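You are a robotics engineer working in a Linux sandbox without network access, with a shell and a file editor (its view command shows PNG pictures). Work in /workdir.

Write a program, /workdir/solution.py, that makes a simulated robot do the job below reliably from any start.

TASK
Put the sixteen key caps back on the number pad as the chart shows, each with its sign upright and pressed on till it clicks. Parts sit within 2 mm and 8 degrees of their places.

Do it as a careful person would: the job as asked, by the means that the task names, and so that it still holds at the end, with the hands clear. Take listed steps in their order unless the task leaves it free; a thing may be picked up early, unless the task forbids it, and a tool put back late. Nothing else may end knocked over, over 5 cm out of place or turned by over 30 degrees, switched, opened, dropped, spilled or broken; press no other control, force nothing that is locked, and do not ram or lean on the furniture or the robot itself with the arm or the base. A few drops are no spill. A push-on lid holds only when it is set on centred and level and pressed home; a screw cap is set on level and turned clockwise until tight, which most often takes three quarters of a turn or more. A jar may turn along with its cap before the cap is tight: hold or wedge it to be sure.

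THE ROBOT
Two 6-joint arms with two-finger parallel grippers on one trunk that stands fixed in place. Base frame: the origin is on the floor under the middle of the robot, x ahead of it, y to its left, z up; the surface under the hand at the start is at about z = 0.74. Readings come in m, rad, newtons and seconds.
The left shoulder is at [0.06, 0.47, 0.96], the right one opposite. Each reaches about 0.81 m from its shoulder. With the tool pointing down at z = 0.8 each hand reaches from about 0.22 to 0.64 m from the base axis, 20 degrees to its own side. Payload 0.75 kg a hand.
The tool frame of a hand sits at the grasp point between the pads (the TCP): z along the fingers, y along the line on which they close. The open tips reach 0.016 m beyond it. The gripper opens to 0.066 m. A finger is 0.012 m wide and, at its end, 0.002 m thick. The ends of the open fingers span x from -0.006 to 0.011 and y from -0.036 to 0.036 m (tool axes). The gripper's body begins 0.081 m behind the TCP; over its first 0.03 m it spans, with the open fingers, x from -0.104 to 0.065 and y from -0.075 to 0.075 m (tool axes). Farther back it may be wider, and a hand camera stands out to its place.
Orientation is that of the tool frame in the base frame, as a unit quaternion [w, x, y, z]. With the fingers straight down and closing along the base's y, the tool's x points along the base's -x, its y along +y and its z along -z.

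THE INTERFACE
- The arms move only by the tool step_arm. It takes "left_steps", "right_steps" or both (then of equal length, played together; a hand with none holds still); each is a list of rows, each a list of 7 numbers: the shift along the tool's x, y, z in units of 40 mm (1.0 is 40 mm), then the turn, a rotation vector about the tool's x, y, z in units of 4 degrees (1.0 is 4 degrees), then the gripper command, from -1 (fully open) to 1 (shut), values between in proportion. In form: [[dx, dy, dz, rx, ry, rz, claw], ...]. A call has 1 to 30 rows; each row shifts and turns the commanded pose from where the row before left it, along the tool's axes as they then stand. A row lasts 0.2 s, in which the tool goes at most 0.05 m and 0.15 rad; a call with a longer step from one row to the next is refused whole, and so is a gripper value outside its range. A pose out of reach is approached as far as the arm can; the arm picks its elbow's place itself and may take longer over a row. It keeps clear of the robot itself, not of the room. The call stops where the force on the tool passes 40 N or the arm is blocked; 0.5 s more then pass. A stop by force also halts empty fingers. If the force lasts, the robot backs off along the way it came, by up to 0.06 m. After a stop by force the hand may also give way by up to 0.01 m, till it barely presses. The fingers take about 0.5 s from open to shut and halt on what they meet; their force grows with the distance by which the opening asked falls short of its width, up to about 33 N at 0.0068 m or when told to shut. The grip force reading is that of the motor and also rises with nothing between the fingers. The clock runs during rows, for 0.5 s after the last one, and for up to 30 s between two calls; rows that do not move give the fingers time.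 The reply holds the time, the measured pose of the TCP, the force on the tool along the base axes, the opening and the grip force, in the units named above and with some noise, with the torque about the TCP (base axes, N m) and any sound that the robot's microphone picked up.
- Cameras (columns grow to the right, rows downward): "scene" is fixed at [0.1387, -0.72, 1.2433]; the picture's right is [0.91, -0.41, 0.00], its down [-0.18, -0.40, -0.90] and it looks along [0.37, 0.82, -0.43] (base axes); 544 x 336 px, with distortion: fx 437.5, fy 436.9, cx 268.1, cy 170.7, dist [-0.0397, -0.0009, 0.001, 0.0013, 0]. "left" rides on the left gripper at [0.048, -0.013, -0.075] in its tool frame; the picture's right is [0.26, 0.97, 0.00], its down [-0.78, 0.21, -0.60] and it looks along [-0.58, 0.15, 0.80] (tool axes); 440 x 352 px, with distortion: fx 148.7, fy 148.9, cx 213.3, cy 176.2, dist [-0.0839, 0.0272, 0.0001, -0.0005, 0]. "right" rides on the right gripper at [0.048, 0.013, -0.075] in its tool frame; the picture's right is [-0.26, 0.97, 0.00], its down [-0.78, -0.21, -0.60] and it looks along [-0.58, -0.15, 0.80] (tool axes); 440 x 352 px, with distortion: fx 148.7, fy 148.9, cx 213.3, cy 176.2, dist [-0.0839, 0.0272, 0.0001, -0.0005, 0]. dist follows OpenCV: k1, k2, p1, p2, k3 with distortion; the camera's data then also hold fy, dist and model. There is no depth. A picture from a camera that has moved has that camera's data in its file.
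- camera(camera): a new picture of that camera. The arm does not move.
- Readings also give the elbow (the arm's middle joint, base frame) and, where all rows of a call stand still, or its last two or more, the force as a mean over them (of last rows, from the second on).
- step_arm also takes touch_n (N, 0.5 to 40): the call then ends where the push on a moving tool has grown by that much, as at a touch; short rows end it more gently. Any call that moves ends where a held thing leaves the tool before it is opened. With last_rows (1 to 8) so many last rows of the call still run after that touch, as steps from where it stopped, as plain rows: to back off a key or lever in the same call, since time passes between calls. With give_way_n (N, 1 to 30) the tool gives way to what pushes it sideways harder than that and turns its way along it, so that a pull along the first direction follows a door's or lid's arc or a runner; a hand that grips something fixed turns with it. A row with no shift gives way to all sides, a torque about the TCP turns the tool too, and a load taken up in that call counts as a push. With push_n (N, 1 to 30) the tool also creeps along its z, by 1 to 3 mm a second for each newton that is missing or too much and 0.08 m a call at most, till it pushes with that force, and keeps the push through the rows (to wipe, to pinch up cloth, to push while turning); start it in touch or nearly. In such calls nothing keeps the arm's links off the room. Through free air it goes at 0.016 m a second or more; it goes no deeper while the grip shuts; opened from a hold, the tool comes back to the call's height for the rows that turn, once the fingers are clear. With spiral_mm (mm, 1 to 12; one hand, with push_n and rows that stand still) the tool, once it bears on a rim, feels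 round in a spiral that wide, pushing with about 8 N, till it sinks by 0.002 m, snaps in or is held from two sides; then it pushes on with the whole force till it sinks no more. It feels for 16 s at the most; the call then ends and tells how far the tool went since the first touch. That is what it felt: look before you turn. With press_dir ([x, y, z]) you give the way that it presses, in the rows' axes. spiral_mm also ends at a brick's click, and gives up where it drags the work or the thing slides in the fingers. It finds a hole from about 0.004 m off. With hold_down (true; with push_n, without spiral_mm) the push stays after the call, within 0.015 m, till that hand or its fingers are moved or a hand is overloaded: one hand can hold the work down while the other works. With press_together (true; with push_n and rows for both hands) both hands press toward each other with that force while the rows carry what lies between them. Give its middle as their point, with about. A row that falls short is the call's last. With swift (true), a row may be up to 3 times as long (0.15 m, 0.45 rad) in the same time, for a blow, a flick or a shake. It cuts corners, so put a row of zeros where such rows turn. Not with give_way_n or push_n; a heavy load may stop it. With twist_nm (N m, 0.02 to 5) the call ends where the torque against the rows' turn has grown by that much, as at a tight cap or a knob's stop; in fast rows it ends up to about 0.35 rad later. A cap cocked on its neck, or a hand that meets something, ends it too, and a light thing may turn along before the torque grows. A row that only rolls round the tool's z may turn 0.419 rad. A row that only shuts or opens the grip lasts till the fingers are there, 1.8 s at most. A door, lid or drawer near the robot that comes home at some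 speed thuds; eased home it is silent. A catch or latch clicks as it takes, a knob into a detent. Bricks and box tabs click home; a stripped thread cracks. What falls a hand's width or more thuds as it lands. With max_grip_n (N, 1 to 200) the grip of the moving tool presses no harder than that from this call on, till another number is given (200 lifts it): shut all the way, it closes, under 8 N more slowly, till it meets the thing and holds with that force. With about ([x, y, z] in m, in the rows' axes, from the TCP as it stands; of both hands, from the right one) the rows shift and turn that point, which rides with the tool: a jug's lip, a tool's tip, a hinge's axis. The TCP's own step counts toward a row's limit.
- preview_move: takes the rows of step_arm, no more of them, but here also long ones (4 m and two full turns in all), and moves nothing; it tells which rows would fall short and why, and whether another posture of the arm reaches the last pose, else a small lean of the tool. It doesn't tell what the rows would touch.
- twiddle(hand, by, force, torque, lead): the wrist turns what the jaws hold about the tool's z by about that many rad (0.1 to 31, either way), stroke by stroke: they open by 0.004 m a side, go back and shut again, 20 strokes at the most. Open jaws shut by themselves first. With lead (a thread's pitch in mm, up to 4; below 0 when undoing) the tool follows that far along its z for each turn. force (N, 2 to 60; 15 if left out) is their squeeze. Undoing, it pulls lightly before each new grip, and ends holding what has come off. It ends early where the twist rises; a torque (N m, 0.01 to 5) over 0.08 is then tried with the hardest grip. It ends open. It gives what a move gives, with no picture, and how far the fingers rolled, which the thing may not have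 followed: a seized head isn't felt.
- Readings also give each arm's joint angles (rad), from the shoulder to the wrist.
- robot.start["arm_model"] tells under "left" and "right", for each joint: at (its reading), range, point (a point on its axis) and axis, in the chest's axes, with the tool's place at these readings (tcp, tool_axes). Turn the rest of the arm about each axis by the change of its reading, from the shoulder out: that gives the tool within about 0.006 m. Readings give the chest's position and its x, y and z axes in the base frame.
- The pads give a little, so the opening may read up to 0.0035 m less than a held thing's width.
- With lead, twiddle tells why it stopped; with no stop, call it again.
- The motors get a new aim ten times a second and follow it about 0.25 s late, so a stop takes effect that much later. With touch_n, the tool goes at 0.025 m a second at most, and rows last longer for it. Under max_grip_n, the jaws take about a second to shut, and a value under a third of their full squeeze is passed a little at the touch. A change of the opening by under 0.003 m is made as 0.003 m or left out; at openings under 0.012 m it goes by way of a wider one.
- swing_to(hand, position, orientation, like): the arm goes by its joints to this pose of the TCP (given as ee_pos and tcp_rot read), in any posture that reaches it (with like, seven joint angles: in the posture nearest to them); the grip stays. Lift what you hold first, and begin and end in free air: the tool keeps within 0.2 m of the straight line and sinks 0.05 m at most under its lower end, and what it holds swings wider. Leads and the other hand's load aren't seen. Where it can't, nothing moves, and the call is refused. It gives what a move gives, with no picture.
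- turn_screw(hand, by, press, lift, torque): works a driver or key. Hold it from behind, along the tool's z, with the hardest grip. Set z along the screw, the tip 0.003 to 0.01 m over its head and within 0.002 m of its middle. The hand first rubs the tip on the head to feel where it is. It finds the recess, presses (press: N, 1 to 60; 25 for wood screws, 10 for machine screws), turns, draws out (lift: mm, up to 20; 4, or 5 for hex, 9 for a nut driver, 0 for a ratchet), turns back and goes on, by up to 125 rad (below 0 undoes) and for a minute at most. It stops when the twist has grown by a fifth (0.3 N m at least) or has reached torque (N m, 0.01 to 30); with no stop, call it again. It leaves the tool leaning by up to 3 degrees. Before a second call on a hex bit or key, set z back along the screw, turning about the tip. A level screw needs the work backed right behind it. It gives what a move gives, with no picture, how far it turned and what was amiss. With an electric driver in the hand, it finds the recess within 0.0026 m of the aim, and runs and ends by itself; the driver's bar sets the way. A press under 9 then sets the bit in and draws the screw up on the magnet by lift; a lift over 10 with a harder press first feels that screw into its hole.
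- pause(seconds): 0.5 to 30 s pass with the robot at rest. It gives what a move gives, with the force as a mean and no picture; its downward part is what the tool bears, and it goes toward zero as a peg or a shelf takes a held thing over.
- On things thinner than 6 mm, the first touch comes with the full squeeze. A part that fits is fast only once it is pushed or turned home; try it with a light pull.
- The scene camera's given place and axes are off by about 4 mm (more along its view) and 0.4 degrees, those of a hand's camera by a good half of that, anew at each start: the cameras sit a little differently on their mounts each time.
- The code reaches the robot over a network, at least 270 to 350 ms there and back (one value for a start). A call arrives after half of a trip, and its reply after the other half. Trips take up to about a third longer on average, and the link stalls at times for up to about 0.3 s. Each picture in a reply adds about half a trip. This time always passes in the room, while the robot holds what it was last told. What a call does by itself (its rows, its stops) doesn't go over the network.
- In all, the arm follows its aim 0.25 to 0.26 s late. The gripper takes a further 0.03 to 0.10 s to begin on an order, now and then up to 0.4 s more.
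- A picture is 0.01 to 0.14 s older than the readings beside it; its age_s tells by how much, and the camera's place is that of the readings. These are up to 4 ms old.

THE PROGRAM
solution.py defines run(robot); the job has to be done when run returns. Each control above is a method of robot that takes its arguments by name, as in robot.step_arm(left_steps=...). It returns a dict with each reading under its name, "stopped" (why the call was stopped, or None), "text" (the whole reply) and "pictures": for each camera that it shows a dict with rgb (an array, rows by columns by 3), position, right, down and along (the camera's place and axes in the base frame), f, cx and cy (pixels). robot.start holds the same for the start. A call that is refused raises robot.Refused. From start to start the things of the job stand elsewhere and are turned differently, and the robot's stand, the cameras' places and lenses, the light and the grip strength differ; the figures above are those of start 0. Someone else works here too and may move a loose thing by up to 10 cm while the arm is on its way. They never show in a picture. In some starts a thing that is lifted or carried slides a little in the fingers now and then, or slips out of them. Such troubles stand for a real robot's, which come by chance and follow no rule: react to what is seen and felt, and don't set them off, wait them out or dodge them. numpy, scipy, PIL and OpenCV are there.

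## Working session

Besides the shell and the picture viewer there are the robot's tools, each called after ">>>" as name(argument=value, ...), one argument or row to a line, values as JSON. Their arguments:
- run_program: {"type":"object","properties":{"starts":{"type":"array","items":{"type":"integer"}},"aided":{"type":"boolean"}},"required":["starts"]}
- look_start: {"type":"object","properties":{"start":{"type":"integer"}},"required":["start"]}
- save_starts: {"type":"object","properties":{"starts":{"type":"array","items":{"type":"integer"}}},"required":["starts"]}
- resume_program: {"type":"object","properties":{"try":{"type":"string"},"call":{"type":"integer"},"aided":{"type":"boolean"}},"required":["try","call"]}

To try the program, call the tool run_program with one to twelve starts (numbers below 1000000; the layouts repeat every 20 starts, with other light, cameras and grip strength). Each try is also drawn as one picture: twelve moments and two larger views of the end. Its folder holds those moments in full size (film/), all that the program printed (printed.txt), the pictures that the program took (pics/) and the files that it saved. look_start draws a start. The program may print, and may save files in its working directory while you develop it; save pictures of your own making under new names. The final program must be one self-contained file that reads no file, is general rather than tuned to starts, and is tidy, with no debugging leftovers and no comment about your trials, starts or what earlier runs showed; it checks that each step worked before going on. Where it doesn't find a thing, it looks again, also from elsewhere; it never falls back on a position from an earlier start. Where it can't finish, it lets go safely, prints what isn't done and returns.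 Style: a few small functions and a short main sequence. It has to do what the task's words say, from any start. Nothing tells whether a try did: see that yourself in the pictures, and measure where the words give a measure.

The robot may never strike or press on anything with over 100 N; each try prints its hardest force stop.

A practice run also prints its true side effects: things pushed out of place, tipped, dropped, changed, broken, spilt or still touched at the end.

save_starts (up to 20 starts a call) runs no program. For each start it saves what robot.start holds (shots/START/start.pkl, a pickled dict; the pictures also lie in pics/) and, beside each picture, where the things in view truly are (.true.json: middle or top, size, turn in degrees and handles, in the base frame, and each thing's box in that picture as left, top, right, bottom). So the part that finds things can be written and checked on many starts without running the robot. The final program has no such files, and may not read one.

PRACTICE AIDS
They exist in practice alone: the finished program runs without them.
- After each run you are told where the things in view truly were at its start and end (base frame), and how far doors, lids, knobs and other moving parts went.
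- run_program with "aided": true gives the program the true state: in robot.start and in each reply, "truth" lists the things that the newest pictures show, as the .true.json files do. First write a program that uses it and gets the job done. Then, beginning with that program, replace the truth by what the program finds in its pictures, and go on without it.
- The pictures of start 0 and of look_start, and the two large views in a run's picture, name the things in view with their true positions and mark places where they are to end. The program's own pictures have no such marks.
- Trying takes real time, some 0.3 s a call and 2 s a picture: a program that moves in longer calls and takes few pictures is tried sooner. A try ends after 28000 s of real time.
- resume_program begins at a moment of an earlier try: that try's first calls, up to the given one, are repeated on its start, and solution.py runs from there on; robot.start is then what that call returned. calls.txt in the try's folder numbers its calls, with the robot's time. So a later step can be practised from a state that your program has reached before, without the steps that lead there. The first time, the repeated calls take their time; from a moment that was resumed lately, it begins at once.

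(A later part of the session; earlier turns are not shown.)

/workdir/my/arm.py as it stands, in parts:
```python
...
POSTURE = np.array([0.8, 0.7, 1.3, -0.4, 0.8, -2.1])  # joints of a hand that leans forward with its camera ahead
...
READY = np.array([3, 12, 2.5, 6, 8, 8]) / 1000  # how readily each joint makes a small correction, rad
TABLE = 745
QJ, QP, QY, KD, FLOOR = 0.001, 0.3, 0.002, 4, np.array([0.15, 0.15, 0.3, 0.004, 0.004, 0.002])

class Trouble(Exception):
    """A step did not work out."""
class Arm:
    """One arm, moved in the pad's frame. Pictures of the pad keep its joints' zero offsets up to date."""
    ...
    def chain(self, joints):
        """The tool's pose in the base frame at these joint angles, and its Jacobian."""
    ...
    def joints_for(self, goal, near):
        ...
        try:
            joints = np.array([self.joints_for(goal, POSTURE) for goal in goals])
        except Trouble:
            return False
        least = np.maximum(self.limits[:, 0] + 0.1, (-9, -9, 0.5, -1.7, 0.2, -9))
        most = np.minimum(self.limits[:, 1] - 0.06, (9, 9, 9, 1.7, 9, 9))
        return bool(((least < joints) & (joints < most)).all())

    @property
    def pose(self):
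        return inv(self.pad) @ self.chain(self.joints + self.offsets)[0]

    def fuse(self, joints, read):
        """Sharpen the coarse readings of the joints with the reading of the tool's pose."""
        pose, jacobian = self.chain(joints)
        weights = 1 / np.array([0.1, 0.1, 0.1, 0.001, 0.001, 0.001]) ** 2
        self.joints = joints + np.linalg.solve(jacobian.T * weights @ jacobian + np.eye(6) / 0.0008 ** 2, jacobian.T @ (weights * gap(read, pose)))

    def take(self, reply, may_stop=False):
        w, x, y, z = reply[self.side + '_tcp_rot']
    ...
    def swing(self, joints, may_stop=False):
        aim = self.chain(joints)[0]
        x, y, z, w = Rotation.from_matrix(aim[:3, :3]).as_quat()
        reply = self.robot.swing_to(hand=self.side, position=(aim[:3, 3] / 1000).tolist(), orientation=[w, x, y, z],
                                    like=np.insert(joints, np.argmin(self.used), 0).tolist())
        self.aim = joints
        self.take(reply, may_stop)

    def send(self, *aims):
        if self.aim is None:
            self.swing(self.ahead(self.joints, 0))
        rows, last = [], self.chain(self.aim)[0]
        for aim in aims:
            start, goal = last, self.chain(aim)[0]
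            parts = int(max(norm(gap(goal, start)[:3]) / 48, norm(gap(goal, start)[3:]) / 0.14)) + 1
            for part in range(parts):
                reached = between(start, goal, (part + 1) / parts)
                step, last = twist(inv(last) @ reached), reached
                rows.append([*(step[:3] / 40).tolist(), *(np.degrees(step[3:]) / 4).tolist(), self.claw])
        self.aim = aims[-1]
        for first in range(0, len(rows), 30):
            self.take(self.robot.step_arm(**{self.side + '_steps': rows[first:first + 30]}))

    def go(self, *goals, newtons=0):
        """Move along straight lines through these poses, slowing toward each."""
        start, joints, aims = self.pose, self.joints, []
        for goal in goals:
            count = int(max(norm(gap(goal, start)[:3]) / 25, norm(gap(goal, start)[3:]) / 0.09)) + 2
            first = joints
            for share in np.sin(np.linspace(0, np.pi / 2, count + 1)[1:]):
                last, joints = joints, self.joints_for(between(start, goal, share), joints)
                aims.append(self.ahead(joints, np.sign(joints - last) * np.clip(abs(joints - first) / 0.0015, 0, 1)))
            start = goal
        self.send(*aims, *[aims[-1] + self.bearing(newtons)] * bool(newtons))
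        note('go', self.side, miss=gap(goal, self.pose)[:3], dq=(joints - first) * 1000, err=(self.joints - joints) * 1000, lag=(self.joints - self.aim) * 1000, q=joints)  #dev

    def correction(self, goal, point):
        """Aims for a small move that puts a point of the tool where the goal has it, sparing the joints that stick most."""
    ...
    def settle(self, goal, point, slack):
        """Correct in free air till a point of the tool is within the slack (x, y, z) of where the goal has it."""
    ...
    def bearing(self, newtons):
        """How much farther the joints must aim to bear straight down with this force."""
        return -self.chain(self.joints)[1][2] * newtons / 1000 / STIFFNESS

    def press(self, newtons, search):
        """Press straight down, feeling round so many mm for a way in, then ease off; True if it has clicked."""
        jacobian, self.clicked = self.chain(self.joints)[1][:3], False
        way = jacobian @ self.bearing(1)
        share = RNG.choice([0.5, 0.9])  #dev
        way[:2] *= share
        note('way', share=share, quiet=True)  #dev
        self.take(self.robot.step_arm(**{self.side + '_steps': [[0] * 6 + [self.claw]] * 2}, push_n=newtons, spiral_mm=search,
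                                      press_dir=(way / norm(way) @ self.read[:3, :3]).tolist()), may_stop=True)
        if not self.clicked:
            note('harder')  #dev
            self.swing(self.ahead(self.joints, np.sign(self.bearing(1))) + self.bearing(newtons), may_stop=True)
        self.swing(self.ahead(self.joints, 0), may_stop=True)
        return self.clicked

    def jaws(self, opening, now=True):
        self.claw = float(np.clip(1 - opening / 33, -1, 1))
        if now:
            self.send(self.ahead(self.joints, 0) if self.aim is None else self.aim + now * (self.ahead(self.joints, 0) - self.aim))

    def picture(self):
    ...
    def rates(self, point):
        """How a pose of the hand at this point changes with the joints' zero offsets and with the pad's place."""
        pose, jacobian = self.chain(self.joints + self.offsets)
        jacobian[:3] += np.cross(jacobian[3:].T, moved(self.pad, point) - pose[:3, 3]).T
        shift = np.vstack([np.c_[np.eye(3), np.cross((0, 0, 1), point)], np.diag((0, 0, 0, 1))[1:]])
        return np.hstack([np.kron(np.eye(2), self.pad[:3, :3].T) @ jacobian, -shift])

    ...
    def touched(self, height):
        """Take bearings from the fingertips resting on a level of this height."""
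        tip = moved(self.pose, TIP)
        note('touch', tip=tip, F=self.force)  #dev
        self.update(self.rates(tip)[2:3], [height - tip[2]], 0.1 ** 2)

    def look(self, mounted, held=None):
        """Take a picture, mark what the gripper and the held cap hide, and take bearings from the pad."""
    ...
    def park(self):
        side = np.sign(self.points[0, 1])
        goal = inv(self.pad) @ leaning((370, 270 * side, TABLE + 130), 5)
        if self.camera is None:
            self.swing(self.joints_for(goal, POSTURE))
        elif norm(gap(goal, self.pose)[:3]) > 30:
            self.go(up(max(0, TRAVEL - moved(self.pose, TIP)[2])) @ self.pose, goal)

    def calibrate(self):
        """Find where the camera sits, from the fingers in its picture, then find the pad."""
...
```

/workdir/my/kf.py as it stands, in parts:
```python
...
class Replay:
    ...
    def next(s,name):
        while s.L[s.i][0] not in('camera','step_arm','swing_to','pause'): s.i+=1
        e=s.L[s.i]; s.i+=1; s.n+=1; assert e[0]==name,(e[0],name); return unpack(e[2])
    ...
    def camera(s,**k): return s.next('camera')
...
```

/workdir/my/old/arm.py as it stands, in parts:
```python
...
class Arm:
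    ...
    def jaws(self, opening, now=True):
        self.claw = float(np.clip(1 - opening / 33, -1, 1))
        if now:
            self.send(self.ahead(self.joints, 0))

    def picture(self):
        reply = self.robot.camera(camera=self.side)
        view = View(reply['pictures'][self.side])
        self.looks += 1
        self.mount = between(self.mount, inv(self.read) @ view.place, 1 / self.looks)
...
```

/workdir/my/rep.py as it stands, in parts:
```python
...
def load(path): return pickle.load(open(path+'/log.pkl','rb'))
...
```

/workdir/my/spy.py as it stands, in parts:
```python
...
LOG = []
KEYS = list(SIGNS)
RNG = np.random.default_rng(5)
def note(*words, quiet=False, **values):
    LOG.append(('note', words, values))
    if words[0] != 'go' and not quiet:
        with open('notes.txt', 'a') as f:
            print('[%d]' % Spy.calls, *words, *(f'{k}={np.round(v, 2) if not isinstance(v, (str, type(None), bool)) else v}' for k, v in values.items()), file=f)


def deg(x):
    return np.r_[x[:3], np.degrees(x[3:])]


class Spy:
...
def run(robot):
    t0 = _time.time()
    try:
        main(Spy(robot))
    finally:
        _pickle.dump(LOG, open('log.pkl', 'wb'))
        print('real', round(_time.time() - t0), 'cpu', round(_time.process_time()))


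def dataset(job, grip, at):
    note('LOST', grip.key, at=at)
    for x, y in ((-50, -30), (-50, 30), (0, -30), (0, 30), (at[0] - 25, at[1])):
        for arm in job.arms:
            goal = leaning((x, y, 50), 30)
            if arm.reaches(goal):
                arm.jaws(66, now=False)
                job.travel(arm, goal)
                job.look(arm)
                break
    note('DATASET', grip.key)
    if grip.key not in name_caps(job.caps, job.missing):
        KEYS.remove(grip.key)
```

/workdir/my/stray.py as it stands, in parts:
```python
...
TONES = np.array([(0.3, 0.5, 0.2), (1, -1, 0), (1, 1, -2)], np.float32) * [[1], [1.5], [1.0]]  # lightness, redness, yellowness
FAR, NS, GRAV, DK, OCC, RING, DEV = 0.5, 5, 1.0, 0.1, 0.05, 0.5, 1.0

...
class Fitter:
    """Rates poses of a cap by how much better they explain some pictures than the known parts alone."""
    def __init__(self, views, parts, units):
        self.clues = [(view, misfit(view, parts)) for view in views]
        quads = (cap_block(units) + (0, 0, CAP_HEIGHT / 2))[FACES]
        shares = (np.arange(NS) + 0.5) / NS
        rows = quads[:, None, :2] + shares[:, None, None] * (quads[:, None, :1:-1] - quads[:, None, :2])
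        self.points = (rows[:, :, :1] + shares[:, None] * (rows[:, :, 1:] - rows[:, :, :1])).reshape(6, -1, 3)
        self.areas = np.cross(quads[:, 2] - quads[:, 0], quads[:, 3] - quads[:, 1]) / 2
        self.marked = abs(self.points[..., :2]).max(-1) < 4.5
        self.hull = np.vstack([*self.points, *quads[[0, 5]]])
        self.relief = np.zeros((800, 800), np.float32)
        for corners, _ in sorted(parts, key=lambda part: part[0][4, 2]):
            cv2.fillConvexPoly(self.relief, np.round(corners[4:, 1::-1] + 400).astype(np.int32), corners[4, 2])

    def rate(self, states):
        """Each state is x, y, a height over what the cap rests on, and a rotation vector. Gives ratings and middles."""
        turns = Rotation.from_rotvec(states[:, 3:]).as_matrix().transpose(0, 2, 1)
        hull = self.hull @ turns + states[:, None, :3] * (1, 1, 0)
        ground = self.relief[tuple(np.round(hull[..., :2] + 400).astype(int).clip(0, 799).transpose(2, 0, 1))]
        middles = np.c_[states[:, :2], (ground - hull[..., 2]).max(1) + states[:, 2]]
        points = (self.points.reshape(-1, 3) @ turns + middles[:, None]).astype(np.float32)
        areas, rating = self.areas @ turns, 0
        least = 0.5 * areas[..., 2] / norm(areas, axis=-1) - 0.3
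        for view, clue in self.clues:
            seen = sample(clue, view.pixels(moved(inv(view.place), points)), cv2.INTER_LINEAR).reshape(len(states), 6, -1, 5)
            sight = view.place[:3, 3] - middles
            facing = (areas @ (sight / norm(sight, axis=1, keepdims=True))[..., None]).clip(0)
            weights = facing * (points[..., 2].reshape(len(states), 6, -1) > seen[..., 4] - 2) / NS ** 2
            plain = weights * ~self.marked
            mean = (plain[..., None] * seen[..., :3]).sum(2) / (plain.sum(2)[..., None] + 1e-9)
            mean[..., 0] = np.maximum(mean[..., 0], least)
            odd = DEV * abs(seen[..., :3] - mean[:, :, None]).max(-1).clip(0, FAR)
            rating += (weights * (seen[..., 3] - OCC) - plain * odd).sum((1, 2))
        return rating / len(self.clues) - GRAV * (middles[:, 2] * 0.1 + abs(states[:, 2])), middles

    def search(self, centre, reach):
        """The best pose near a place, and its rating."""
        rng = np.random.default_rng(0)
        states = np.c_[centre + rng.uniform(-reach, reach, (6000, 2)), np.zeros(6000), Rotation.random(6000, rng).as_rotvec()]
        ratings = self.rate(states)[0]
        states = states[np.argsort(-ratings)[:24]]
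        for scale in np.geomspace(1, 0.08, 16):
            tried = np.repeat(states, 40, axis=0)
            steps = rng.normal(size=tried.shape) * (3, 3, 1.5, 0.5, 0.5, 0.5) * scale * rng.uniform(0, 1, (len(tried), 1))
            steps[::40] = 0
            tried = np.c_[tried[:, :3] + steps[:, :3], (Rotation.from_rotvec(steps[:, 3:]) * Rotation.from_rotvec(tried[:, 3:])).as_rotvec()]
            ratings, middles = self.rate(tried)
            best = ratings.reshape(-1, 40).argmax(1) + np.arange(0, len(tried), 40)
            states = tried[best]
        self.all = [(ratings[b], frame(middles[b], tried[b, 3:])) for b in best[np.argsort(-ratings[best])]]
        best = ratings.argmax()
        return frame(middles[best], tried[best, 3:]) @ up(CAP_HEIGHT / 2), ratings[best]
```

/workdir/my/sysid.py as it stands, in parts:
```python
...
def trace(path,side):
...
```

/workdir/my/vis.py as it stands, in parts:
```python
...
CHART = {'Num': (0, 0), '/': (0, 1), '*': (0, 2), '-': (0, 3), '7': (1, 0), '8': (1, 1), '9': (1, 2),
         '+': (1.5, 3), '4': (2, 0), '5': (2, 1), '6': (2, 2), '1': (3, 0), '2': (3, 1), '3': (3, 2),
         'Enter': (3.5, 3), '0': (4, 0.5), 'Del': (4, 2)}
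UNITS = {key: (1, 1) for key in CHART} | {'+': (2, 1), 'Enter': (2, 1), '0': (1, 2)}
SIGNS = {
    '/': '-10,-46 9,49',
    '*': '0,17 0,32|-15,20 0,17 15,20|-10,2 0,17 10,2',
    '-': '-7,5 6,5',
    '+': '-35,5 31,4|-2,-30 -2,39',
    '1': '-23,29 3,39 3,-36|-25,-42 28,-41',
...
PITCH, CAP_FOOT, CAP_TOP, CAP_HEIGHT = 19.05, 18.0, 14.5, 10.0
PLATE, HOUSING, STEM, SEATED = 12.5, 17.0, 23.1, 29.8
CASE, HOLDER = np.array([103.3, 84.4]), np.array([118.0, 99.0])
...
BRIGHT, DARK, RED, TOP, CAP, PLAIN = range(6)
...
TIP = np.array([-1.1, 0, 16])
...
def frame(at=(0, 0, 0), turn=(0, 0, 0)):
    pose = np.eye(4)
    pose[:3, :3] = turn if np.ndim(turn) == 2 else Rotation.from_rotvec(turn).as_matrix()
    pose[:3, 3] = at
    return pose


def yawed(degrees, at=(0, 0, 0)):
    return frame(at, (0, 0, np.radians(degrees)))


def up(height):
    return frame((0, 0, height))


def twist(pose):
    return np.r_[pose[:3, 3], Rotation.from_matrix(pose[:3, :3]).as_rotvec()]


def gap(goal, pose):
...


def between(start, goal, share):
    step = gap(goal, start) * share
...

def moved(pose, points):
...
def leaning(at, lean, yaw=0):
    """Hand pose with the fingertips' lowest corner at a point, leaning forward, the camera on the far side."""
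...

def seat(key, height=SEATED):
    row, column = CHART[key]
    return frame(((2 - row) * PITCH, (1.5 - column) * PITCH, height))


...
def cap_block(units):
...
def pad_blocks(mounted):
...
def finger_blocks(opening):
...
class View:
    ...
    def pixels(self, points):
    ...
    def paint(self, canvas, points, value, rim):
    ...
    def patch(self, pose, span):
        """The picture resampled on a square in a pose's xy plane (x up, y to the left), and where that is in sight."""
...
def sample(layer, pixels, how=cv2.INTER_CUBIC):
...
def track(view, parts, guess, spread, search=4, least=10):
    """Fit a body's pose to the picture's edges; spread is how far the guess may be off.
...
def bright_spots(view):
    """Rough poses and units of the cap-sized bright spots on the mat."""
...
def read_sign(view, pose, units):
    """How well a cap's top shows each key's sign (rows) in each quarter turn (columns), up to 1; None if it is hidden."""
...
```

```bash
cd /workdir/my && cat > t23.py <<'E'
from rep import *
import glob,collections
S=collections.defaultdict(list); Z=collections.defaultdict(list); F=[]
for run in sorted(glob.glob('../runs/015_start*')+glob.glob('../runs/014_start*')):
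    for e in load(run):
        if e[0]=='note' and e[1][0]=='cap': S[e[1][1]].append(e[2]['score']); F.append(e[2]['fit'])
        if e[0]=='note' and e[1][0]=='seated' and e[2]['score'] is not None: s=e[2]['score']; Z[e[1][1]].append((s[0],s[0]-s[2],s[0]-max(s[1],s[3]),e[2]['fit'],norm(e[2]['d'][:2])))
for k in SIGNS:
    z=np.array(Z[k]); print(k.ljust(5),np.percentile(S[k],(0,10,50)),'| seated n',len(z),'score',np.percentile(z[:,0],(0,50)),'flip',np.round(np.percentile(z[:,1],(0,10,50))*100,1),'quarter',np.percentile(z[:,2],(0,50)),'fit',np.percentile(z[:,3],(0,50)),'d',z[:,4].max().round(1))
print(np.percentile(F,(0,1,10,50)))
E
python t23.py
```

```text
/     [0.97 0.98 0.98] | seated n 18 score [0.97 0.98] flip [-1.3 -1.1 -0.2] quarter [0.81 0.85] fit [0.89 0.95] d 0.4
*     [0.97 0.97 0.98] | seated n 17 score [0.97 0.98] flip [70.1 70.4 72.9] quarter [0.22 0.26] fit [0.88 0.97] d 0.4
-     [0.83 0.86 0.89] | seated n 18 score [0.68 0.89] flip [ 4.9  7.  10.9] quarter [0.01 0.03] fit [0.84 0.94] d 0.5
+     [0.96 0.97 0.98] | seated n 17 score [0.97 0.98] flip [0.3 0.5 1. ] quarter [1.97 1.98] fit [0.8 1. ] d 0.3
1     [0.95 0.96 0.98] | seated n 17 score [0.92 0.98] flip [5.6 7.  8.4] quarter [0.98 1.08] fit [0.97 1.  ] d 0.2
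2     [0.94 0.96 0.97] | seated n 17 score [0.93 0.98] flip [10.9 11.2 13.2] quarter [0.98 1.06] fit [0.94 1.  ] d 0.3
3     [0.93 0.96 0.97] | seated n 17 score [0.94 0.97] flip [26.9 27.6 29.6] quarter [0.75 0.76] fit [0.97 1.  ] d 0.3
4     [0.93 0.94 0.97] | seated n 18 score [0.92 0.97] flip [37.6 40.2 43.6] quarter [0.3  0.34] fit [0.97 1.  ] d 0.3
5     [0.94 0.95 0.97] | seated n 17 score [0.94 0.98] flip [6.3 6.7 8.6] quarter [0.68 0.75] fit [0.88 1.  ] d 0.2
6     [0.95 0.96 0.97] | seated n 16 score [0.94 0.97] flip [11.9 12.8 14.8] quarter [0.48 0.53] fit [0.81 1.  ] d 0.5
7     [0.95 0.96 0.97] | seated n 17 score [0.96 0.97] flip [19.1 19.8 21.8] quarter [1.01 1.03] fit [1. 1.] d 0.2
8     [0.93 0.96 0.97] | seated n 17 score [0.95 0.97] flip [1.5 2.1 3.2] quarter [0.49 0.54] fit [0.97 1.  ] d 0.3
9     [0.93 0.94 0.97] | seated n 17 score [0.95 0.97] flip [12.3 14.1 16.8] quarter [0.49 0.59] fit [0.91 1.  ] d 0.2
0     [0.95 0.96 0.97] | seated n 18 score [0.77 0.98] flip [-15.6  -4.3   0.4] quarter [1.77 1.98] fit [0.84 0.91] d 1.5
Del   [0.68 0.87 0.93] | seated n 17 score [0.7  0.95] flip [10.  10.8 14.7] quarter [0.61 0.9 ] fit [0.91 1.  ] d 1.1
Enter [0.83 0.92 0.95] | seated n 17 score [0.85 0.93] flip [-0.1  0.1  0.3] quarter [1.85 1.93] fit [0.93 1.  ] d 0.2
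[0.73 0.75 0.82 0.91]
```

```bash
cd /workdir/my && mkdir -p old2 && cp vis.py arm.py job.py stray.py spy.py old2/ && python - <<'E'
s=open('arm.py').read()
def rep(a,b):
    global s
    assert s.count(a)==1,(s.count(a),a)
    s=s.replace(a,b)
rep('''    def send(self, *aims):
        if self.aim is None:
            self.swing(self.ahead(self.joints, 0))
        rows, last = [], self.chain(self.aim)[0]
        for aim in aims:
''','''    def send(self, *aims, **options):
        if self.aim is None:
            self.swing(self.ahead(self.joints, 0))
        rows, last = [], self.chain(self.aim)[0]
        for aim in aims or [self.aim]:
''')
rep('''                rows.append([*(step[:3] / 40).tolist(), *(np.degrees(step[3:]) / 4).tolist(), self.claw])
        self.aim = aims[-1]
''','''                rows.append([*(step[:3] / 40).tolist(), *(np.degrees(step[3:]) / 4).tolist(), self.claw])
            self.aim = aim
''')
rep("rows[first:first + 30]}))","rows[first:first + 30]}, **options))")
rep('''            count = int(max(norm(gap(goal, start)[:3]) / 25, norm(gap(goal, start)[3:]) / 0.09)) + 2
            first = joints
            for share in np.sin(np.linspace(0, np.pi / 2, count + 1)[1:]):
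                last, joints = joints, self.joints_for(between(start, goal, share), joints)
''','''            first, way = joints, self.joints_for(goal, POSTURE) - joints
            count = int(max(norm(gap(goal, start)[:3]) / 25, abs(way).max() / 0.1)) + 2
            for share in np.sin(np.linspace(0, np.pi / 2, count + 1)[1:]):
                pose = frame(between(start, goal, share)[:3, 3], self.pose_at(first + share * way)[:3, :3])
                last, joints = joints, self.joints_for(pose, first + share * way)
''')
rep('''    @property
    def pose(self):
        return inv(self.pad) @ self.chain(self.joints + self.offsets)[0]
''','''    def pose_at(self, joints):
        return inv(self.pad) @ self.chain(joints + self.offsets)[0]

    @property
    def pose(self):
        return self.pose_at(self.joints)

    @property
    def tip(self):
        return moved(self.pose, TIP)
''')
rep('''        way = jacobian @ self.bearing(1)
        share = RNG.choice([0.5, 0.9])  #dev
        way[:2] *= share
        note('way', share=share, quiet=True)  #dev
''','''        way = jacobian @ self.bearing(1) * (0.7, 0.7, 1)
''')
rep('''            self.send(self.ahead(self.joints, 0) if self.aim is None else self.aim + now * (self.ahead(self.joints, 0) - self.aim))
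''','''            self.send(self.ahead(self.joints, 0))

    def squeeze(self, newtons):
        self.claw = 1.0
        self.send(max_grip_n=newtons)
''')
rep('''        tip = moved(self.pose, TIP)
        note('touch', tip=tip, F=self.force)  #dev
        self.update(self.rates(tip)[2:3], [height - tip[2]], 0.1 ** 2)
''','''        note('touch', tip=self.tip, F=self.force)  #dev
        self.update(self.rates(self.tip)[2:3], [height - self.tip[2]], 0.1 ** 2)
''')
rep("self.go(up(max(0, TRAVEL - moved(self.pose, TIP)[2])) @ self.pose, goal)","self.go(raised(self.pose, HIGH), goal)")
rep('''TABLE = 745
''','''TABLE = 745  # rough height of the mat in the base frame
TRAVEL, HIGH = 44, 60  # height of the fingertips between places, and while a cap may lie on top of others
''')
open('arm.py','w').write(s)
s=open('vis.py').read()
rep('''def seat(key''','''def raised(hand, height):
    return up(max(0, height - moved(hand, TIP)[2])) @ hand


def heading(pose):
    return np.arctan2(pose[1, 0] - pose[0, 1], pose[0, 0] + pose[1, 1])


def middle(cap):
    return moved(cap, (0, 0, -CAP_HEIGHT / 2))


def seat(key''')
open('vis.py','w').write(s)
E
cat > job.py <<'E'


# ---------------------------------------------------------------- the loose caps

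class Cap:
    """A cap that stands on the mat: where it was last seen, and the mean of what its sign looked like."""

    def __init__(self, pose, units):
        self.pose, self.units, self.fit = pose, units, 0.0
        self.scores, self.weight = np.zeros((len(SIGNS), 4)), 1e-9

    @property
    def clear(self):
        return self.scores.max() > 0.65

    def follow(self, view):
        """Find the cap near its known place, and read its sign; False if it is not there."""
        pose, self.fit, _ = track(view, [(cap_block(self.units), CAP)], self.pose, (4, 4, 0.3, 0.003, 0.003, 0.15))
        scores = read_sign(view, pose, self.units)
        if self.fit < 0.55 or (abs(pose[:2, 3]) < CASE / 2 + 5).all():
            return False
        self.pose = frame((*pose[:2, 3], CAP_HEIGHT), (0, 0, heading(pose)))
        if scores is not None:
            weight = scores.max() ** 8 * (100 / norm((pose - view.place)[:3, 3])) ** 4
            self.weight += weight
            self.scores += (scores - self.scores) * weight / self.weight
        return True


class Mat:
    """What is known of the loose caps. For each key, last is the pose its cap was left in; at first, its seat."""

    def __init__(self):
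        self.caps, self.last, self.tumbled = [], {key: seat(key) for key in SIGNS}, set()

    def update(self, view):
        """Follow the known caps that are in sight, forget those that are gone, and add new ones."""
        for cap in list(self.caps):
            near = norm((cap.pose - view.place)[:2, 3]) < 130
            if near and view.patch(cap.pose, np.arange(-11, 12, 2))[1].all() and not cap.follow(view):
                note('forget', at=cap.pose[:2, 3], fit=cap.fit)  #dev
                self.caps.remove(cap)
        for pose, units in bright_spots(view):
            cap, rivals = Cap(pose, units), self.around(pose)
            if all(sum(other.units) != sum(units) for other in rivals) and cap.follow(view) and all(cap.fit > other.fit for other in rivals):
                self.forget(pose)
                self.caps.append(cap)

    def around(self, pose):
        return [cap for cap in self.caps if norm((pose - cap.pose)[:2, 3]) < 14]

    def forget(self, pose):
        self.caps = [cap for cap in self.caps if cap not in self.around(pose)]

    def merits(self, cap, key):
        """How well a cap suits a key in each quarter turn. Between signs that look alike, the way it was left decides."""
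        agreement = np.cos(heading(cap.pose) - heading(self.last[key]) + np.arange(4) * np.pi / 2)
        stayed = norm((cap.pose - self.last[key])[:2, 3]) < 14
        return cap.scores[list(SIGNS).index(key)] + (0.012 if key in self.tumbled else 0.05) * (agreement - 1) + 0.1 * stayed

    def upright(self, cap, key):
        return cap.pose @ yawed(90 * self.merits(cap, key).argmax())

    def names(self, keys):
        """Share the keys out among the caps by their signs; an unclear sign counts only when no cap is missing."""
        merits = np.array([[self.merits(cap, key).max() for key in keys] for cap in self.caps]).reshape(len(self.caps), len(keys))
        pairs = zip(*linear_sum_assignment((merits - 0.3).clip(0), maximize=True))
        whole = len(self.caps) == len(keys)
        return {keys[k]: self.caps[c] for c, k in pairs if merits[c, k] > (0.3 if whole else max(0.7, self.caps[c].scores.max() - 0.06))}


# ---------------------------------------------------------------- grips

SHALLOW, DEEP = 3.4, 5.5  # how far the fingertips reach down a cap's sides, to mount it and to move it on the mat
SPOTS = [(-85, y) for y in (25, 0, 50, -25, 75, -50, -75)] + [(x, y) for y in (-90, 90, -130, 130, -170) for x in (-35, 35, -85, 0)]


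class Obstacles:
    """The pad and the caps, each part taken as its bounding box."""

    def __init__(self, mounted, caps):
        blocks = [(np.eye(4), corners) for corners, _ in pad_blocks(mounted)] + [(cap.pose, cap_block(cap.units)) for cap in caps]
        poses, corners = map(np.array, zip(*blocks))
        self.inverses, self.lows, self.highs = inv(poses), corners.min(1)[:, None], corners.max(1)[:, None]

    def clearance(self, points):
        local = points @ self.inverses[:, :3, :3].transpose(0, 2, 1) + self.inverses[:, None, :3, 3]
        return norm(np.maximum(self.lows - local, local - self.highs).clip(0), axis=-1).min()

    def room(self, hand, opening):
        """How far the fingers and the lower edges of the gripper's body stay off everything."""
        fingers = np.array([corners for corners, _ in finger_blocks(opening)]).reshape(2, 2, 4, 3)
        fingers = np.concatenate([fingers, (fingers + np.roll(fingers, 1, axis=2)) / 2], axis=2)
        body = np.linspace([(-104, -75, -81), (65, -75, -81)], [(-104, 75, -81), (65, 75, -81)], 20).reshape(-1, 3)
        points = moved(hand, np.vstack([np.linspace(fingers[:, 0], fingers[:, 1], 12).reshape(-1, 3), body]))
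        return min(self.clearance(points), points[:, 2].min() + 3, points[-len(body):, 2].min() - 8)


class Grip:
    """A way to hold a key's cap: by which arm, and with the cap at which pose in the tool frame."""

    def __init__(self, arm, key, cap):
        self.arm, self.key, self.cap, self.body = arm, key, cap, cap_block(UNITS[key])
        self.width = np.ptp(moved(cap, self.body)[:, 1])

    def hand(self, cap):
        return cap @ inv(self.cap)

    def reaches(self, cap):
        return self.arm.reaches(self.hand(cap), raised(self.hand(cap), HIGH))

    def opening(self, cap, obstacles):
        """The widest fair opening at which the fingers clear all else round a cap at this pose, down to the mat; or None."""
        lowest = up(-moved(self.hand(cap), TIP)[2]) @ self.hand(cap)
        return next((self.width + spare for spare in (14, 9, 5) if obstacles.room(lowest, self.width + spare) > spare / 5), None)

    def resting(self):
        """The held cap's pose on the mat at the origin, as nearly upright as the hand can lean."""
        poses = [leaning((0, 0, 0), lean) @ self.cap for lean in range(-40, 41)]
        poses = [frame((*-middle(pose)[:2], -moved(pose, self.body)[:, 2].min())) @ pose for pose in poses]
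        pose = min(poses, key=lambda pose: np.arccos(np.clip(pose[2, 2], -1, 1)) + 0.03 * middle(pose)[2])
        return frame(turn=(0, 0, -heading(pose))) @ pose

    def free_spot(self, obstacles):
        """A place for the held cap on the mat: with its sign up, or if it must lie on its side, with its top to the arm."""
        resting = self.resting()
        spots = [at for at in SPOTS if obstacles.clearance(moved(frame((*at, CAP_HEIGHT)), self.body)) > 10]
        for yaw, at in itertools.product(sorted(range(-180, 180, 20), key=abs), spots):
            spot = yawed(yaw, (*at, 0)) @ resting
            again = leaning((*at, 5), 30, np.degrees(np.arctan2(-spot[1, 2], -spot[0, 2])))
            if self.opening(spot, obstacles) and self.reaches(spot) and (spot[2, 2] > 0.55 or self.arm.reaches(again)):
                return spot
        raise Trouble('no place on the mat is free and in reach')


def plain_grips(arms, key, cap, obstacles):
    """Grips for a cap that stands at this pose, the plainest first, each with the pose to aim at and the opening."""
    for quarter, lean, skew, arm in itertools.product((0, 1, 3, 2), (30, 25, 35, 20, 12), (0, -8, 8, -16, 16), arms):
        grip, aimed = Grip(arm, key, inv(yawed(90 * quarter) @ leaning((-1, 0, -SHALLOW), lean))), cap @ yawed(skew)
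        if abs(skew) <= 16 / max(UNITS[key]) and grip.reaches(aimed) and (opening := grip.opening(aimed, obstacles)):
            yield grip, aimed, opening


def stray_grip(arms, key, cap, obstacles):
    """The best grip for a cap that lies anyhow, the pose to aim at, and the opening."""
    options, centre = [], middle(cap)
    for axis, lean, roll, skew in itertools.product([*cap[:3, :3].T, *-cap[:3, :3].T], (35, 45, 25, 12), (0, -15, 15, -28, 28), (0, -13, 13)):
        level = frame(centre) @ yawed(np.degrees(np.arctan2(-axis[0], axis[1])) + skew)
        hand = level @ frame(turn=(np.radians(roll), 0, 0)) @ leaning((0, 0, 0), lean)
        swivel = -np.cross(axis, hand[:3, 1])
        arm = next((arm for arm in arms if norm(swivel) < 0.4 and arm.reaches(hand, raised(hand, HIGH))), None)
        if arm is None:
            continue
        aimed = frame(centre, swivel) @ frame(-centre) @ cap
        merit = 1.5 * Grip(arm, key, inv(hand) @ aimed).resting()[2, 2] - 6 * norm(swivel) - abs(lean - 33) / 30 - abs(roll) / 40
        for ahead, rise, spare in itertools.product((0, -3, 3), (-2, 0, 1.7, 4.5), (14, 9, 5, 2)):
            if rise < 2 or abs(cap[2, 2]) < 0.55:
                grip = Grip(arm, key, inv(frame(level[:3, :3] @ (ahead, 0, rise)) @ hand) @ aimed)
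                options.append((merit - abs(ahead) / 8 - rise / 5, spare, grip, aimed))
    best, choice = -np.inf, None
    for merit, spare, grip, aimed in sorted(options, key=lambda option: -option[0]):
        if merit + 1.5 * min(2.5, spare / 2) + spare / 14 > best:
            merit += 1.5 * min(2.5, spare / 2, obstacles.room(grip.hand(aimed), grip.width + spare)) + spare / 14
            if merit > best and obstacles.room(grip.hand(aimed), grip.width + spare) > 0:
                best, choice = merit, (grip, aimed, grip.width + spare)
    if choice is None:
        raise Trouble('no grip is free and in reach')
    return choice


# ---------------------------------------------------------------- the job

GENTLE, FIRM = 8, 200  # squeeze to carry a cap, whose sides taper, and to press it on; N
ORDER = sorted(SIGNS, key=lambda key: (np.ceil(CHART[key][0]), CHART[key][1]))  # far rows first, each from the left
LOOKOUTS = [(-100, -130), (-35, -140), (-100, 130), (-35, 140), (30, -110), (30, 120), (-140, -40), (-140, 60), (20, 0),
            (-140, -210), (-140, 210), (0, -215), (0, 215), (-190, -130), (-190, 130)]
PATCHES = sorted(itertools.product((-75, 0, 75), range(-210, 211, 70)), key=norm)


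class Job:
    def __init__(self, robot):
        self.arms, self.mat = [Arm(robot, 'right'), Arm(robot, 'left')], Mat()
        self.mounted, self.lost, self.grip = {'Num'}, set(), None

    @property
    def missing(self):
        return [key for key in ORDER if key not in self.mounted]

    def cap_of(self, key):
        return self.mat.names(self.missing).get(key)

    def obstacles(self, own=None):
        return Obstacles(self.mounted, [cap for cap in self.mat.caps if cap is not own])

    def make_room(self, arm):
        for other in self.arms:
            if other is not arm:
                other.park()

    def prepare(self):
        for arm in self.arms:
            self.make_room(arm)
            arm.calibrate()
        self.survey(self.missing)

    def travel(self, arm, goal, *then, newtons=0):
        """Rise, cross over to above a pose, and go on to any further poses."""
        self.make_room(arm)
        height = HIGH if self.lost else TRAVEL
        arm.go(*[raised(arm.pose, height)] * int(arm.tip[2] < height - 5), raised(goal, height), *then, newtons=newtons)

    def peek(self, x, y, leftward):
        """A picture from above a place, or None if no hand gets there."""
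        for arm, lean in itertools.product(self.arms[::-1 if leftward else 1], (30, 20, 35, 10)):
            if arm.reaches(goal := leaning((x, y, HIGH if self.lost else TRAVEL), lean)):
                arm.jaws(60, now=False)
                self.travel(arm, goal)
                return arm.look(self.mounted)
        return None

    def survey(self, keys):
        """Look over the mat from one place after another, till the caps of these keys are found."""
        for x, y in LOOKOUTS:
            if not all(map(self.cap_of, keys)) and (view := self.peek(x, y, y > 50)):
                self.mat.update(view)
                note('survey', x, y, ' '.join(self.mat.names(self.missing)), len(self.mat.caps))  #dev

    def plan(self, key, cap):
        """A grip that takes the cap to its seat, or else one that takes it to a better place on the mat, and that place."""
        pose, obstacles = self.mat.upright(cap, key), self.obstacles(cap)
        options = list(itertools.islice(plain_grips(self.arms, key, pose, obstacles), 12))
        for grip, aimed, opening in options:
            if abs(grip.cap[1, 0]) < 0.5 and grip.cap[0, 0] > 0 and grip.reaches(seat(key)):
                return grip, aimed, opening, None
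        for grip, aimed, opening in options:
            spot = grip.free_spot(obstacles)
            if abs(heading(spot)) < max(0.4, abs(heading(pose)) - 0.3) or norm((spot - pose)[:2, 3]) > 40:
                return grip, aimed, opening, spot
        raise Trouble('no grip is free and in reach')

    def approach(self, key):
        """Bring a hand over the key's cap till a fresh look shows it there; gives the plan for it."""
        for _ in range(5):
            self.survey([key])
            cap = self.cap_of(key)
            if cap is None:
                break
            expected = cap.pose  #dev
            grip, aimed, _, _ = self.plan(key, cap)
            hand = grip.hand(aimed)
            grip.arm.jaws(grip.width + 30, now=False)
            self.travel(grip.arm, frame(-14 * hand[:3, 0] * (1, 1, 0)) @ hand)
            self.mat.update(grip.arm.look(self.mounted))
            if self.cap_of(key) is cap and not cap.clear:
                self.mat.last[key] = cap.pose
                break
            if self.cap_of(key) is cap and (plan := self.plan(key, cap))[0].arm is grip.arm:
                note('cap', key, d=deg(gap(cap.pose, expected)), at=deg(twist(self.mat.upright(cap, key))), fit=cap.fit, score=cap.scores[list(SIGNS).index(key)], arm=plan[0].arm.side, spot=None if plan[3] is None else deg(twist(plan[3])))  #dev
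                return plan
        self.lost.add(key)
        raise Trouble('its cap is not found standing on the mat')

    def pick(self, grip, aimed, opening, goal, slack):
        """Shut the fingers on a cap with the hand at this goal, and lift it."""
        arm = grip.arm
        self.grip = grip
        for attempt in range(3):
            if attempt:
                arm.jaws(opening)
            arm.settle(goal, TIP, slack)
            before = arm.tip - moved(goal, TIP)  #dev
            arm.squeeze(GENTLE)
            note('shut', opening=arm.opening, before=before, tip=arm.tip - moved(goal, TIP), width=grip.width)  #dev
            if abs(arm.tip - moved(goal, TIP))[2] < slack[2] + 0.4:
                break
        self.mat.forget(aimed)
        grip.cap = frame(*(twist(inv(arm.pose) @ grip.hand(aimed)) * (1, 0, 1, 0, 1, 0)).reshape(2, 3)) @ grip.cap
        self.check_hold(grip)
        arm.go(raised(arm.pose, HIGH if self.lost else TRAVEL))

    def pick_to_mount(self, grip, aimed, opening):
        """Take a cap by its upper rim, measured up from a touch on the mat."""
        arm, goal = grip.arm, grip.hand(aimed)
        arm.jaws(opening, now=False)
        arm.go(up(15) @ goal, up(SHALLOW - CAP_HEIGHT - 1) @ goal, newtons=3)
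        arm.touched(0)
        arm.go(up(2.5) @ goal)
        self.pick(grip, aimed, opening, goal, (2, 2.5, 0.8))
        self.see_held(grip)

    def pick_to_move(self, grip, aimed, opening):
        goal = up(SHALLOW - DEEP) @ grip.hand(aimed)
        grip.arm.jaws(opening, now=False)
        grip.arm.go(up(17) @ goal, goal)
        self.pick(grip, aimed, opening, goal, (3, 3, 2))

    def pick_stray(self, grip, aimed, opening):
        arm, goal = grip.arm, grip.hand(aimed)
        back = np.cross(goal[:3, 1], np.cross((0, 0, 1), goal[:3, 1]))
        arm.jaws(60, now=False)
        self.travel(arm, frame(20 * back) @ goal)
        arm.look(self.mounted)
        arm.jaws(opening, now=False)
        arm.go(frame(12 * back) @ goal)
        arm.settle(frame(12 * back) @ goal, TIP, (0.8, 0.8, 2.5))
        arm.send(arm.correction(goal, TIP))
        self.pick(grip, aimed, opening, goal, (1.5, 1.5, 1.2))

    def check_hold(self, grip):
        if not 0.55 * grip.width < grip.arm.opening < grip.width + 6:
            raise Trouble('the fingers do not hold the cap')

    def see_held(self, grip):
        """Check that the cap is in the fingers, and measure how it sits there."""
        arm = grip.arm
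        self.check_hold(grip)
        view = arm.look(self.mounted, moved(grip.cap, grip.body))
        view.hidden[:] = 0
        nearer = finger_blocks(arm.opening)[int(arm.camera[1, 3] < 0)][0]
        view.paint(view.hidden, moved(inv(arm.camera), nearer), 255, 3)
        pose, fit, _ = track(view, [(grip.body, TOP)], arm.pose @ grip.cap, (1.5, 0.15, 0.3, 0.01, 0.05, 0.02), search=2)
        note('held', d=deg(twist(inv(arm.pose @ grip.cap) @ pose)), fit=fit, opening=arm.opening)  #dev
        if fit < 0.6:
            raise Trouble('the cap has shifted in the fingers')
        grip.cap = inv(arm.pose) @ pose

    def put_down(self, grip, spot):
        arm = grip.arm
        maybe_drop(self, grip, grip.hand(spot))  #dev
        self.travel(arm, grip.hand(spot), up(-0.5) @ grip.hand(spot), newtons=2)
        note('down', at=deg(gap(arm.pose @ grip.cap, spot)), F=arm.force, opening=arm.opening)  #dev
        self.mat.last[grip.key] = spot
        if grip.key not in self.lost:
            self.mat.caps.append(Cap(spot, UNITS[grip.key]))
        self.let_go(arm, 12, (0, 0, 12))

    def let_go(self, arm, wider, away):
        """Open the fingers, draw them away, and look from above."""
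        self.grip = None
        arm.jaws(arm.opening + wider)
        clear = frame(away) @ arm.pose
        arm.go(clear, raised(up(5) @ clear, TRAVEL))
        arm.jaws(60)
        view = arm.look(self.mounted)
        self.mat.update(view)
        return view

    def land(self, grip):
        """Lower the held cap onto its stem, again if it comes down beside it."""
        arm, hover = grip.arm, grip.hand(seat(grip.key, STEM + CAP_HEIGHT + 4.5))
        maybe_drop(self, grip, hover)  #dev
        self.travel(arm, hover, hover)
        arm.squeeze(FIRM)
        for _ in range(4):
            self.see_held(grip)
            foot = moved(grip.cap, (0, 0, -CAP_HEIGHT))
            arm.send(arm.correction(grip.hand(seat(grip.key, SEATED + 2)), foot))
            miss = moved(arm.pose, foot) - seat(grip.key, STEM)[:3, 3]
            note('land', grip.key, at=miss + (0, 0, 33.1), F=arm.force)  #dev
            if norm(miss[:2]) < 2 and miss[2] < 2:
                return
            arm.go(up(max(3, miss[2] - 1)) @ hover)
            arm.settle(up(3) @ hover, TIP, (1.5, 1.5, 3))
            arm.go(hover)
        raise Trouble('the cap does not come down on its stem')

    def mount(self, grip):
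        """Set the held cap on its stem and press till it clicks."""
        self.land(grip)
        clicked = grip.arm.press(13, 2.5)
        note('pressed', grip.key, at=(grip.arm.pose @ grip.cap)[:3, 3] - seat(grip.key, 0)[:3, 3], F=grip.arm.force, clicked=clicked)  #dev
        if not clicked:
            raise Trouble('the cap does not click onto its stem')
        self.mounted.add(grip.key)
        self.seated(self.let_go(grip.arm, 3.1, (-6 - 9 * UNITS[grip.key][0], 0, 5)), grip.key)

    def seated(self, view, key):
        """Whether the picture shows the key's cap in its place, with its sign upright."""
        pose, fit, _ = track(view, [(cap_block(UNITS[key]), TOP)], seat(key), (2, 2, 0.3, 0.01, 0.01, 0.1), search=2)
        scores = read_sign(view, pose, UNITS[key])
        note('seated', key, d=deg(gap(pose, seat(key))), fit=fit, score=None if scores is None else scores[list(SIGNS).index(key)])  #dev
        in_place = fit > 0.5 and norm(gap(pose, seat(key)) / (2, 2, 9, 9, 9, 0.14)) < 1
        return in_place and scores is not None and scores[list(SIGNS).index(key), 0] > max(0.6, scores.max() - 0.05)

    def press_home(self, key):
        """Press on a cap that has fallen onto its own stem, with the shut fingertips; True if it clicks."""
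        goal = leaning(seat(key, SEATED + 5)[:3, 3], 30)
        arm = next(arm for arm in self.arms if arm.reaches(goal))
        arm.jaws(0, now=False)
        self.travel(arm, goal, goal)
        arm.settle(goal, TIP, (1.5, 1.5, 2))
        arm.go(up(-4) @ goal)
        clicked = arm.press(13, 1)
        arm.go(raised(arm.pose, HIGH))
        note('home', key, clicked=clicked)  #dev
        return clicked

    def examine(self, key, centre):
        """Look at a place from several sides. Gives the pictures, and the pose of any cap there that is not accounted for."""
        offsets = ((-55, -45), (5, -20), (5, 20), (-55, 45), (-85, 0), (-45, 0), (-110, -40), (-110, 40))
        views = list(itertools.islice(filter(None, (self.peek(*np.add(centre, offset), centre[1] > 75) for offset in offsets)), 4))
        known = [(moved(cap.pose, cap_block(cap.units)), CAP) for cap in self.mat.caps if cap.clear]
        pose, rating = Fitter(views, pad_blocks(self.mounted) + known, UNITS[key]).search(centre) if views else (None, 0)
        note('examine', key, centre=np.array(centre), at=None if pose is None else middle(pose), tilt=None if pose is None else np.degrees(np.arccos(pose[2, 2])), rating=rating)  #dev
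        LOG.append(('examined', key, dict(centre=centre, known=known, mounted=set(self.mounted), n=len(views), pose=pose)))  #dev
        return views, pose if rating > 15 else None

    def hunt(self, key):
        """Search for a lost cap, first where it was left. Gives the pictures and its pose, or None if it stands on the mat."""
        for count, centre in enumerate([self.mat.last[key][:2, 3], *PATCHES]):
            if count == 2:
                self.survey([key])
            if (cap := self.cap_of(key)) and cap.clear:
                return None
            views, pose = self.examine(key, centre)
            if pose is not None and norm(middle(pose)[:2] - centre) > 30:
                views, pose = self.examine(key, middle(pose)[:2])
            if pose is None:
                continue
            turns = [pose @ yawed(yaw) for yaw in range(0, 360, 90 * max(UNITS[key]))]
            pose = self.mat.last[key] = max(turns, key=lambda turned: np.trace(turned[:3, :3].T @ self.mat.last[key][:3, :3]))
            self.mat.forget(pose)
            if abs(pose[2, 2]) < 0.9 or middle(pose)[2] > 8:
                return views, pose
            cap = Cap(frame((*pose[:2, 3], CAP_HEIGHT), (0, 0, heading(pose) if pose[2, 2] > 0 else np.arctan2(pose[1, 0], pose[0, 0]))), UNITS[key])
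            if not (sum(cap.follow(view) for view in views) and cap.clear):
                return views, pose if pose[2, 2] < 0 else pose @ frame((0, 0, -CAP_HEIGHT), (np.pi, 0, 0))
            self.mat.caps.append(cap)
        raise Trouble('its cap is nowhere to be seen')

    def rescue(self, key):
        """Bring a lost cap a step nearer to standing on the mat."""
        self.mat.tumbled.add(key)
        found = self.hunt(key)
        if found is None:
            return self.lost.remove(key)
        views, pose = found
        if norm(gap(pose, seat(key))[:3]) < 4 and any(self.seated(view, key) for view in views) and self.press_home(key):
            self.mounted.add(key)
            return self.lost.remove(key)
        grip, aimed, opening = stray_grip(self.arms, key, pose, self.obstacles())
        spot = grip.free_spot(self.obstacles())
        note('stray', key, arm=grip.arm.side, hand=Rotation.from_matrix((grip.hand(aimed) @ frame(turn=(np.pi, 0, 0)))[:3, :3]).as_euler('ZXY', degrees=True), tip=moved(grip.hand(aimed), TIP), width=grip.width, opening=opening, room=self.obstacles().room(grip.hand(aimed), opening), spot=middle(spot), tilt=np.degrees(np.arccos(spot[2, 2])))  #dev
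        self.pick_stray(grip, aimed, opening)
        self.put_down(grip, spot)

    def advance(self, key):
        """Take the key's cap to its seat, or if that cannot be done at once, to a better place."""
        if key in self.lost:
            return self.rescue(key)
        grip, aimed, opening, spot = self.approach(key)
        if spot is None:
            self.pick_to_mount(grip, aimed, opening)
            self.mount(grip)
        else:
            self.pick_to_move(grip, aimed, opening)
            self.put_down(grip, spot)

    def recover(self):
        """After trouble: lay down a cap that is still held, or note where it got lost, and lift the open hand."""
        grip = self.grip
        if grip is None:
            return
        try:
            grip.arm.squeeze(GENTLE)
            self.check_hold(grip)
            self.put_down(grip, grip.free_spot(self.obstacles()))
        except Trouble:
            self.grip, self.mat.last[grip.key] = None, grip.arm.pose @ grip.cap
            self.lost.add(grip.key)
            grip.arm.jaws(grip.width + 4)
            grip.arm.go(raised(up(5) @ grip.arm.pose, HIGH))


def main(robot):
    job = Job(robot)
    job.prepare()
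    for key in ORDER:
        for _ in range(14):
            if key in job.missing and key in KEYS:
                try:
                    job.advance(key)
                except Trouble as trouble:
                    print(f'Key {key}: {trouble}')
                    note('TROUBLE', key, str(trouble))  #dev
                    job.recover()
    for arm in job.arms:
        arm.park()
    print('Not done:', ' '.join(job.missing))
E
python - <<'E'
s=open('/workdir/my/spy.py').read()
s=s[:s.index('def dataset')]+'''DROP, DROPPED = 0.0, set()


def maybe_drop(job, grip, goal):
    if grip.key in DROPPED or RNG.random() >= DROP:
        return
    DROPPED.add(grip.key)
    arm = grip.arm
    start, goal = raised(arm.pose, TRAVEL), raised(goal, TRAVEL)
    share = RNG.uniform(0.35, 1.0)
    mid = between(start, goal, share)
    way = (goal - start)[:3, 3] / max(1, norm((goal - start)[:3, 3]))
    speed = RNG.uniform(0, 16)
    if not arm.reaches(frame(-way * 3 * speed) @ mid, mid, frame(way * 2 * speed) @ mid):
        speed = 0
    arm.go(frame(-way * 3 * speed) @ mid)
    step = (arm.pose[:3, :3].T @ way * speed / 40).tolist()
    rows = [[*step, 0, 0, 0, 1.0]] * 2 + [[*step, 0, 0, 0, -1.0]] * 3
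    arm.claw = -1.0
    arm.take(arm.robot.step_arm(**{arm.side + '_steps': rows}), may_stop=True)
    arm.aim = None
    note('DROP', grip.key, at=moved(mid, TIP), speed=speed * 5)
    raise Trouble('dropped on purpose')
'''
s=s.replace("        main(Spy(robot))","        global RNG\n        RNG = np.random.default_rng(int(robot.start['pictures']['right']['rgb'].sum()))\n        main(Spy(robot))")
open('/workdir/my/spy.py','w').write(s)
s=open('/workdir/my/stray.py').read()
s=s.replace('''            rating += (weights * (seen[..., 3] - OCC) - plain * odd).sum((1, 2))
''','''            rating += (weights * (seen[..., 3] - OCC) - plain * odd).sum((1, 2))
            around = sample(clue, view.pixels(moved(inv(view.place), middles[:, None] + self.ring)), cv2.INTER_LINEAR)
            free = around[..., 4] < 500
            rating -= RING * weights.sum((1, 2)) * (free * around[..., 3]).sum(1) / (free.sum(1) + 1)
''')
s=s.replace('''        self.marked =''','''        self.ring = (norm(quads[5, 0]) + 4) * np.array([(np.cos(angle), np.sin(angle), 0) for angle in np.arange(20) * np.pi / 10])
        self.marked =''')
s=s.replace("def search(self, centre, reach):","def search(self, centre, reach=50):").replace("0.05, 0.5, 1.0","0.05, 1.0, 1.0")
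open('/workdir/my/stray.py','w').write(s)
E
python t20.py | cut -c1-200
```

```text
015_start9 4 r 46.0 [-11.42  -9.6   23.43] tilt 51 true [-10.  -8.  24.] 54 6.4s [(46, 52, 0), (46, 52, 0), (45, 52, 1), (44, 52, 1), (42, 130, 2), (41, 129, 2), (41, 129, 3), (40, 133, 1), (40, 127, 
015_start16 4 r 48.1 [-18.86  28.41  27.23] tilt 4 true [-18.  30.  26.] 0 5.9s [(48, 3, 0), (45, 2, 1), (43, 169, 4), (42, 176, 2), (39, 174, 1), (37, 174, 1), (32, 177, 1), (25, 160, 2), (24, 143, 2
015_start18 4 r 55.0 [ -7.01 -36.42  18.58] tilt 171 true [ -8. -35.  18.] 180 5.0s [(55, 173, 0), (55, 168, 1), (54, 174, 1), (54, 170, 1), (52, 159, 2), (52, 165, 2), (49, 157, 1), (42, 28, 4), (41,
015_start18 4 r 51.7 [ -6.88 -36.72  17.96] tilt 176 true [ -8. -35.  18.] 180 6.4s [(51, 174, 0), (51, 174, 0), (51, 176, 1), (48, 140, 37), (47, 151, 37), (45, 151, 37), (38, 28, 3), (38, 28, 5), (3
015_start15 4 r 28.2 [100.39 -79.9    9.04] tilt 99 true [101. -79.   8.] 99 5.9s [(28, 100, 0), (28, 100, 0), (25, 80, 2), (24, 81, 1), (20, 12, 3), (20, 9, 4), (19, 11, 4), (19, 4, 4), (16, 11, 3), 
014_start8 4 r 25.2 [ 36.86 -61.96   8.05] tilt 101 true [ 38. -61.   8.] 99 5.8s [(25, 101, 0), (25, 99, 1), (17, 30, 3), (17, 22, 3), (16, 110, 3), (14, 108, 5), (13, 102, 4), (13, 89, 4), (13, 100,
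014_start6 4 r 18.9 [-116.59   64.55   10.03] tilt 102 true [-83.  25.   8.] 99 5.1s [(18, 102, 2), (18, 77, 3), (17, 75, 3), (16, 118, 7), (15, 43, 2), (15, 43, 2), (15, 85, 6), (13, 150, 74), (12, 1
```

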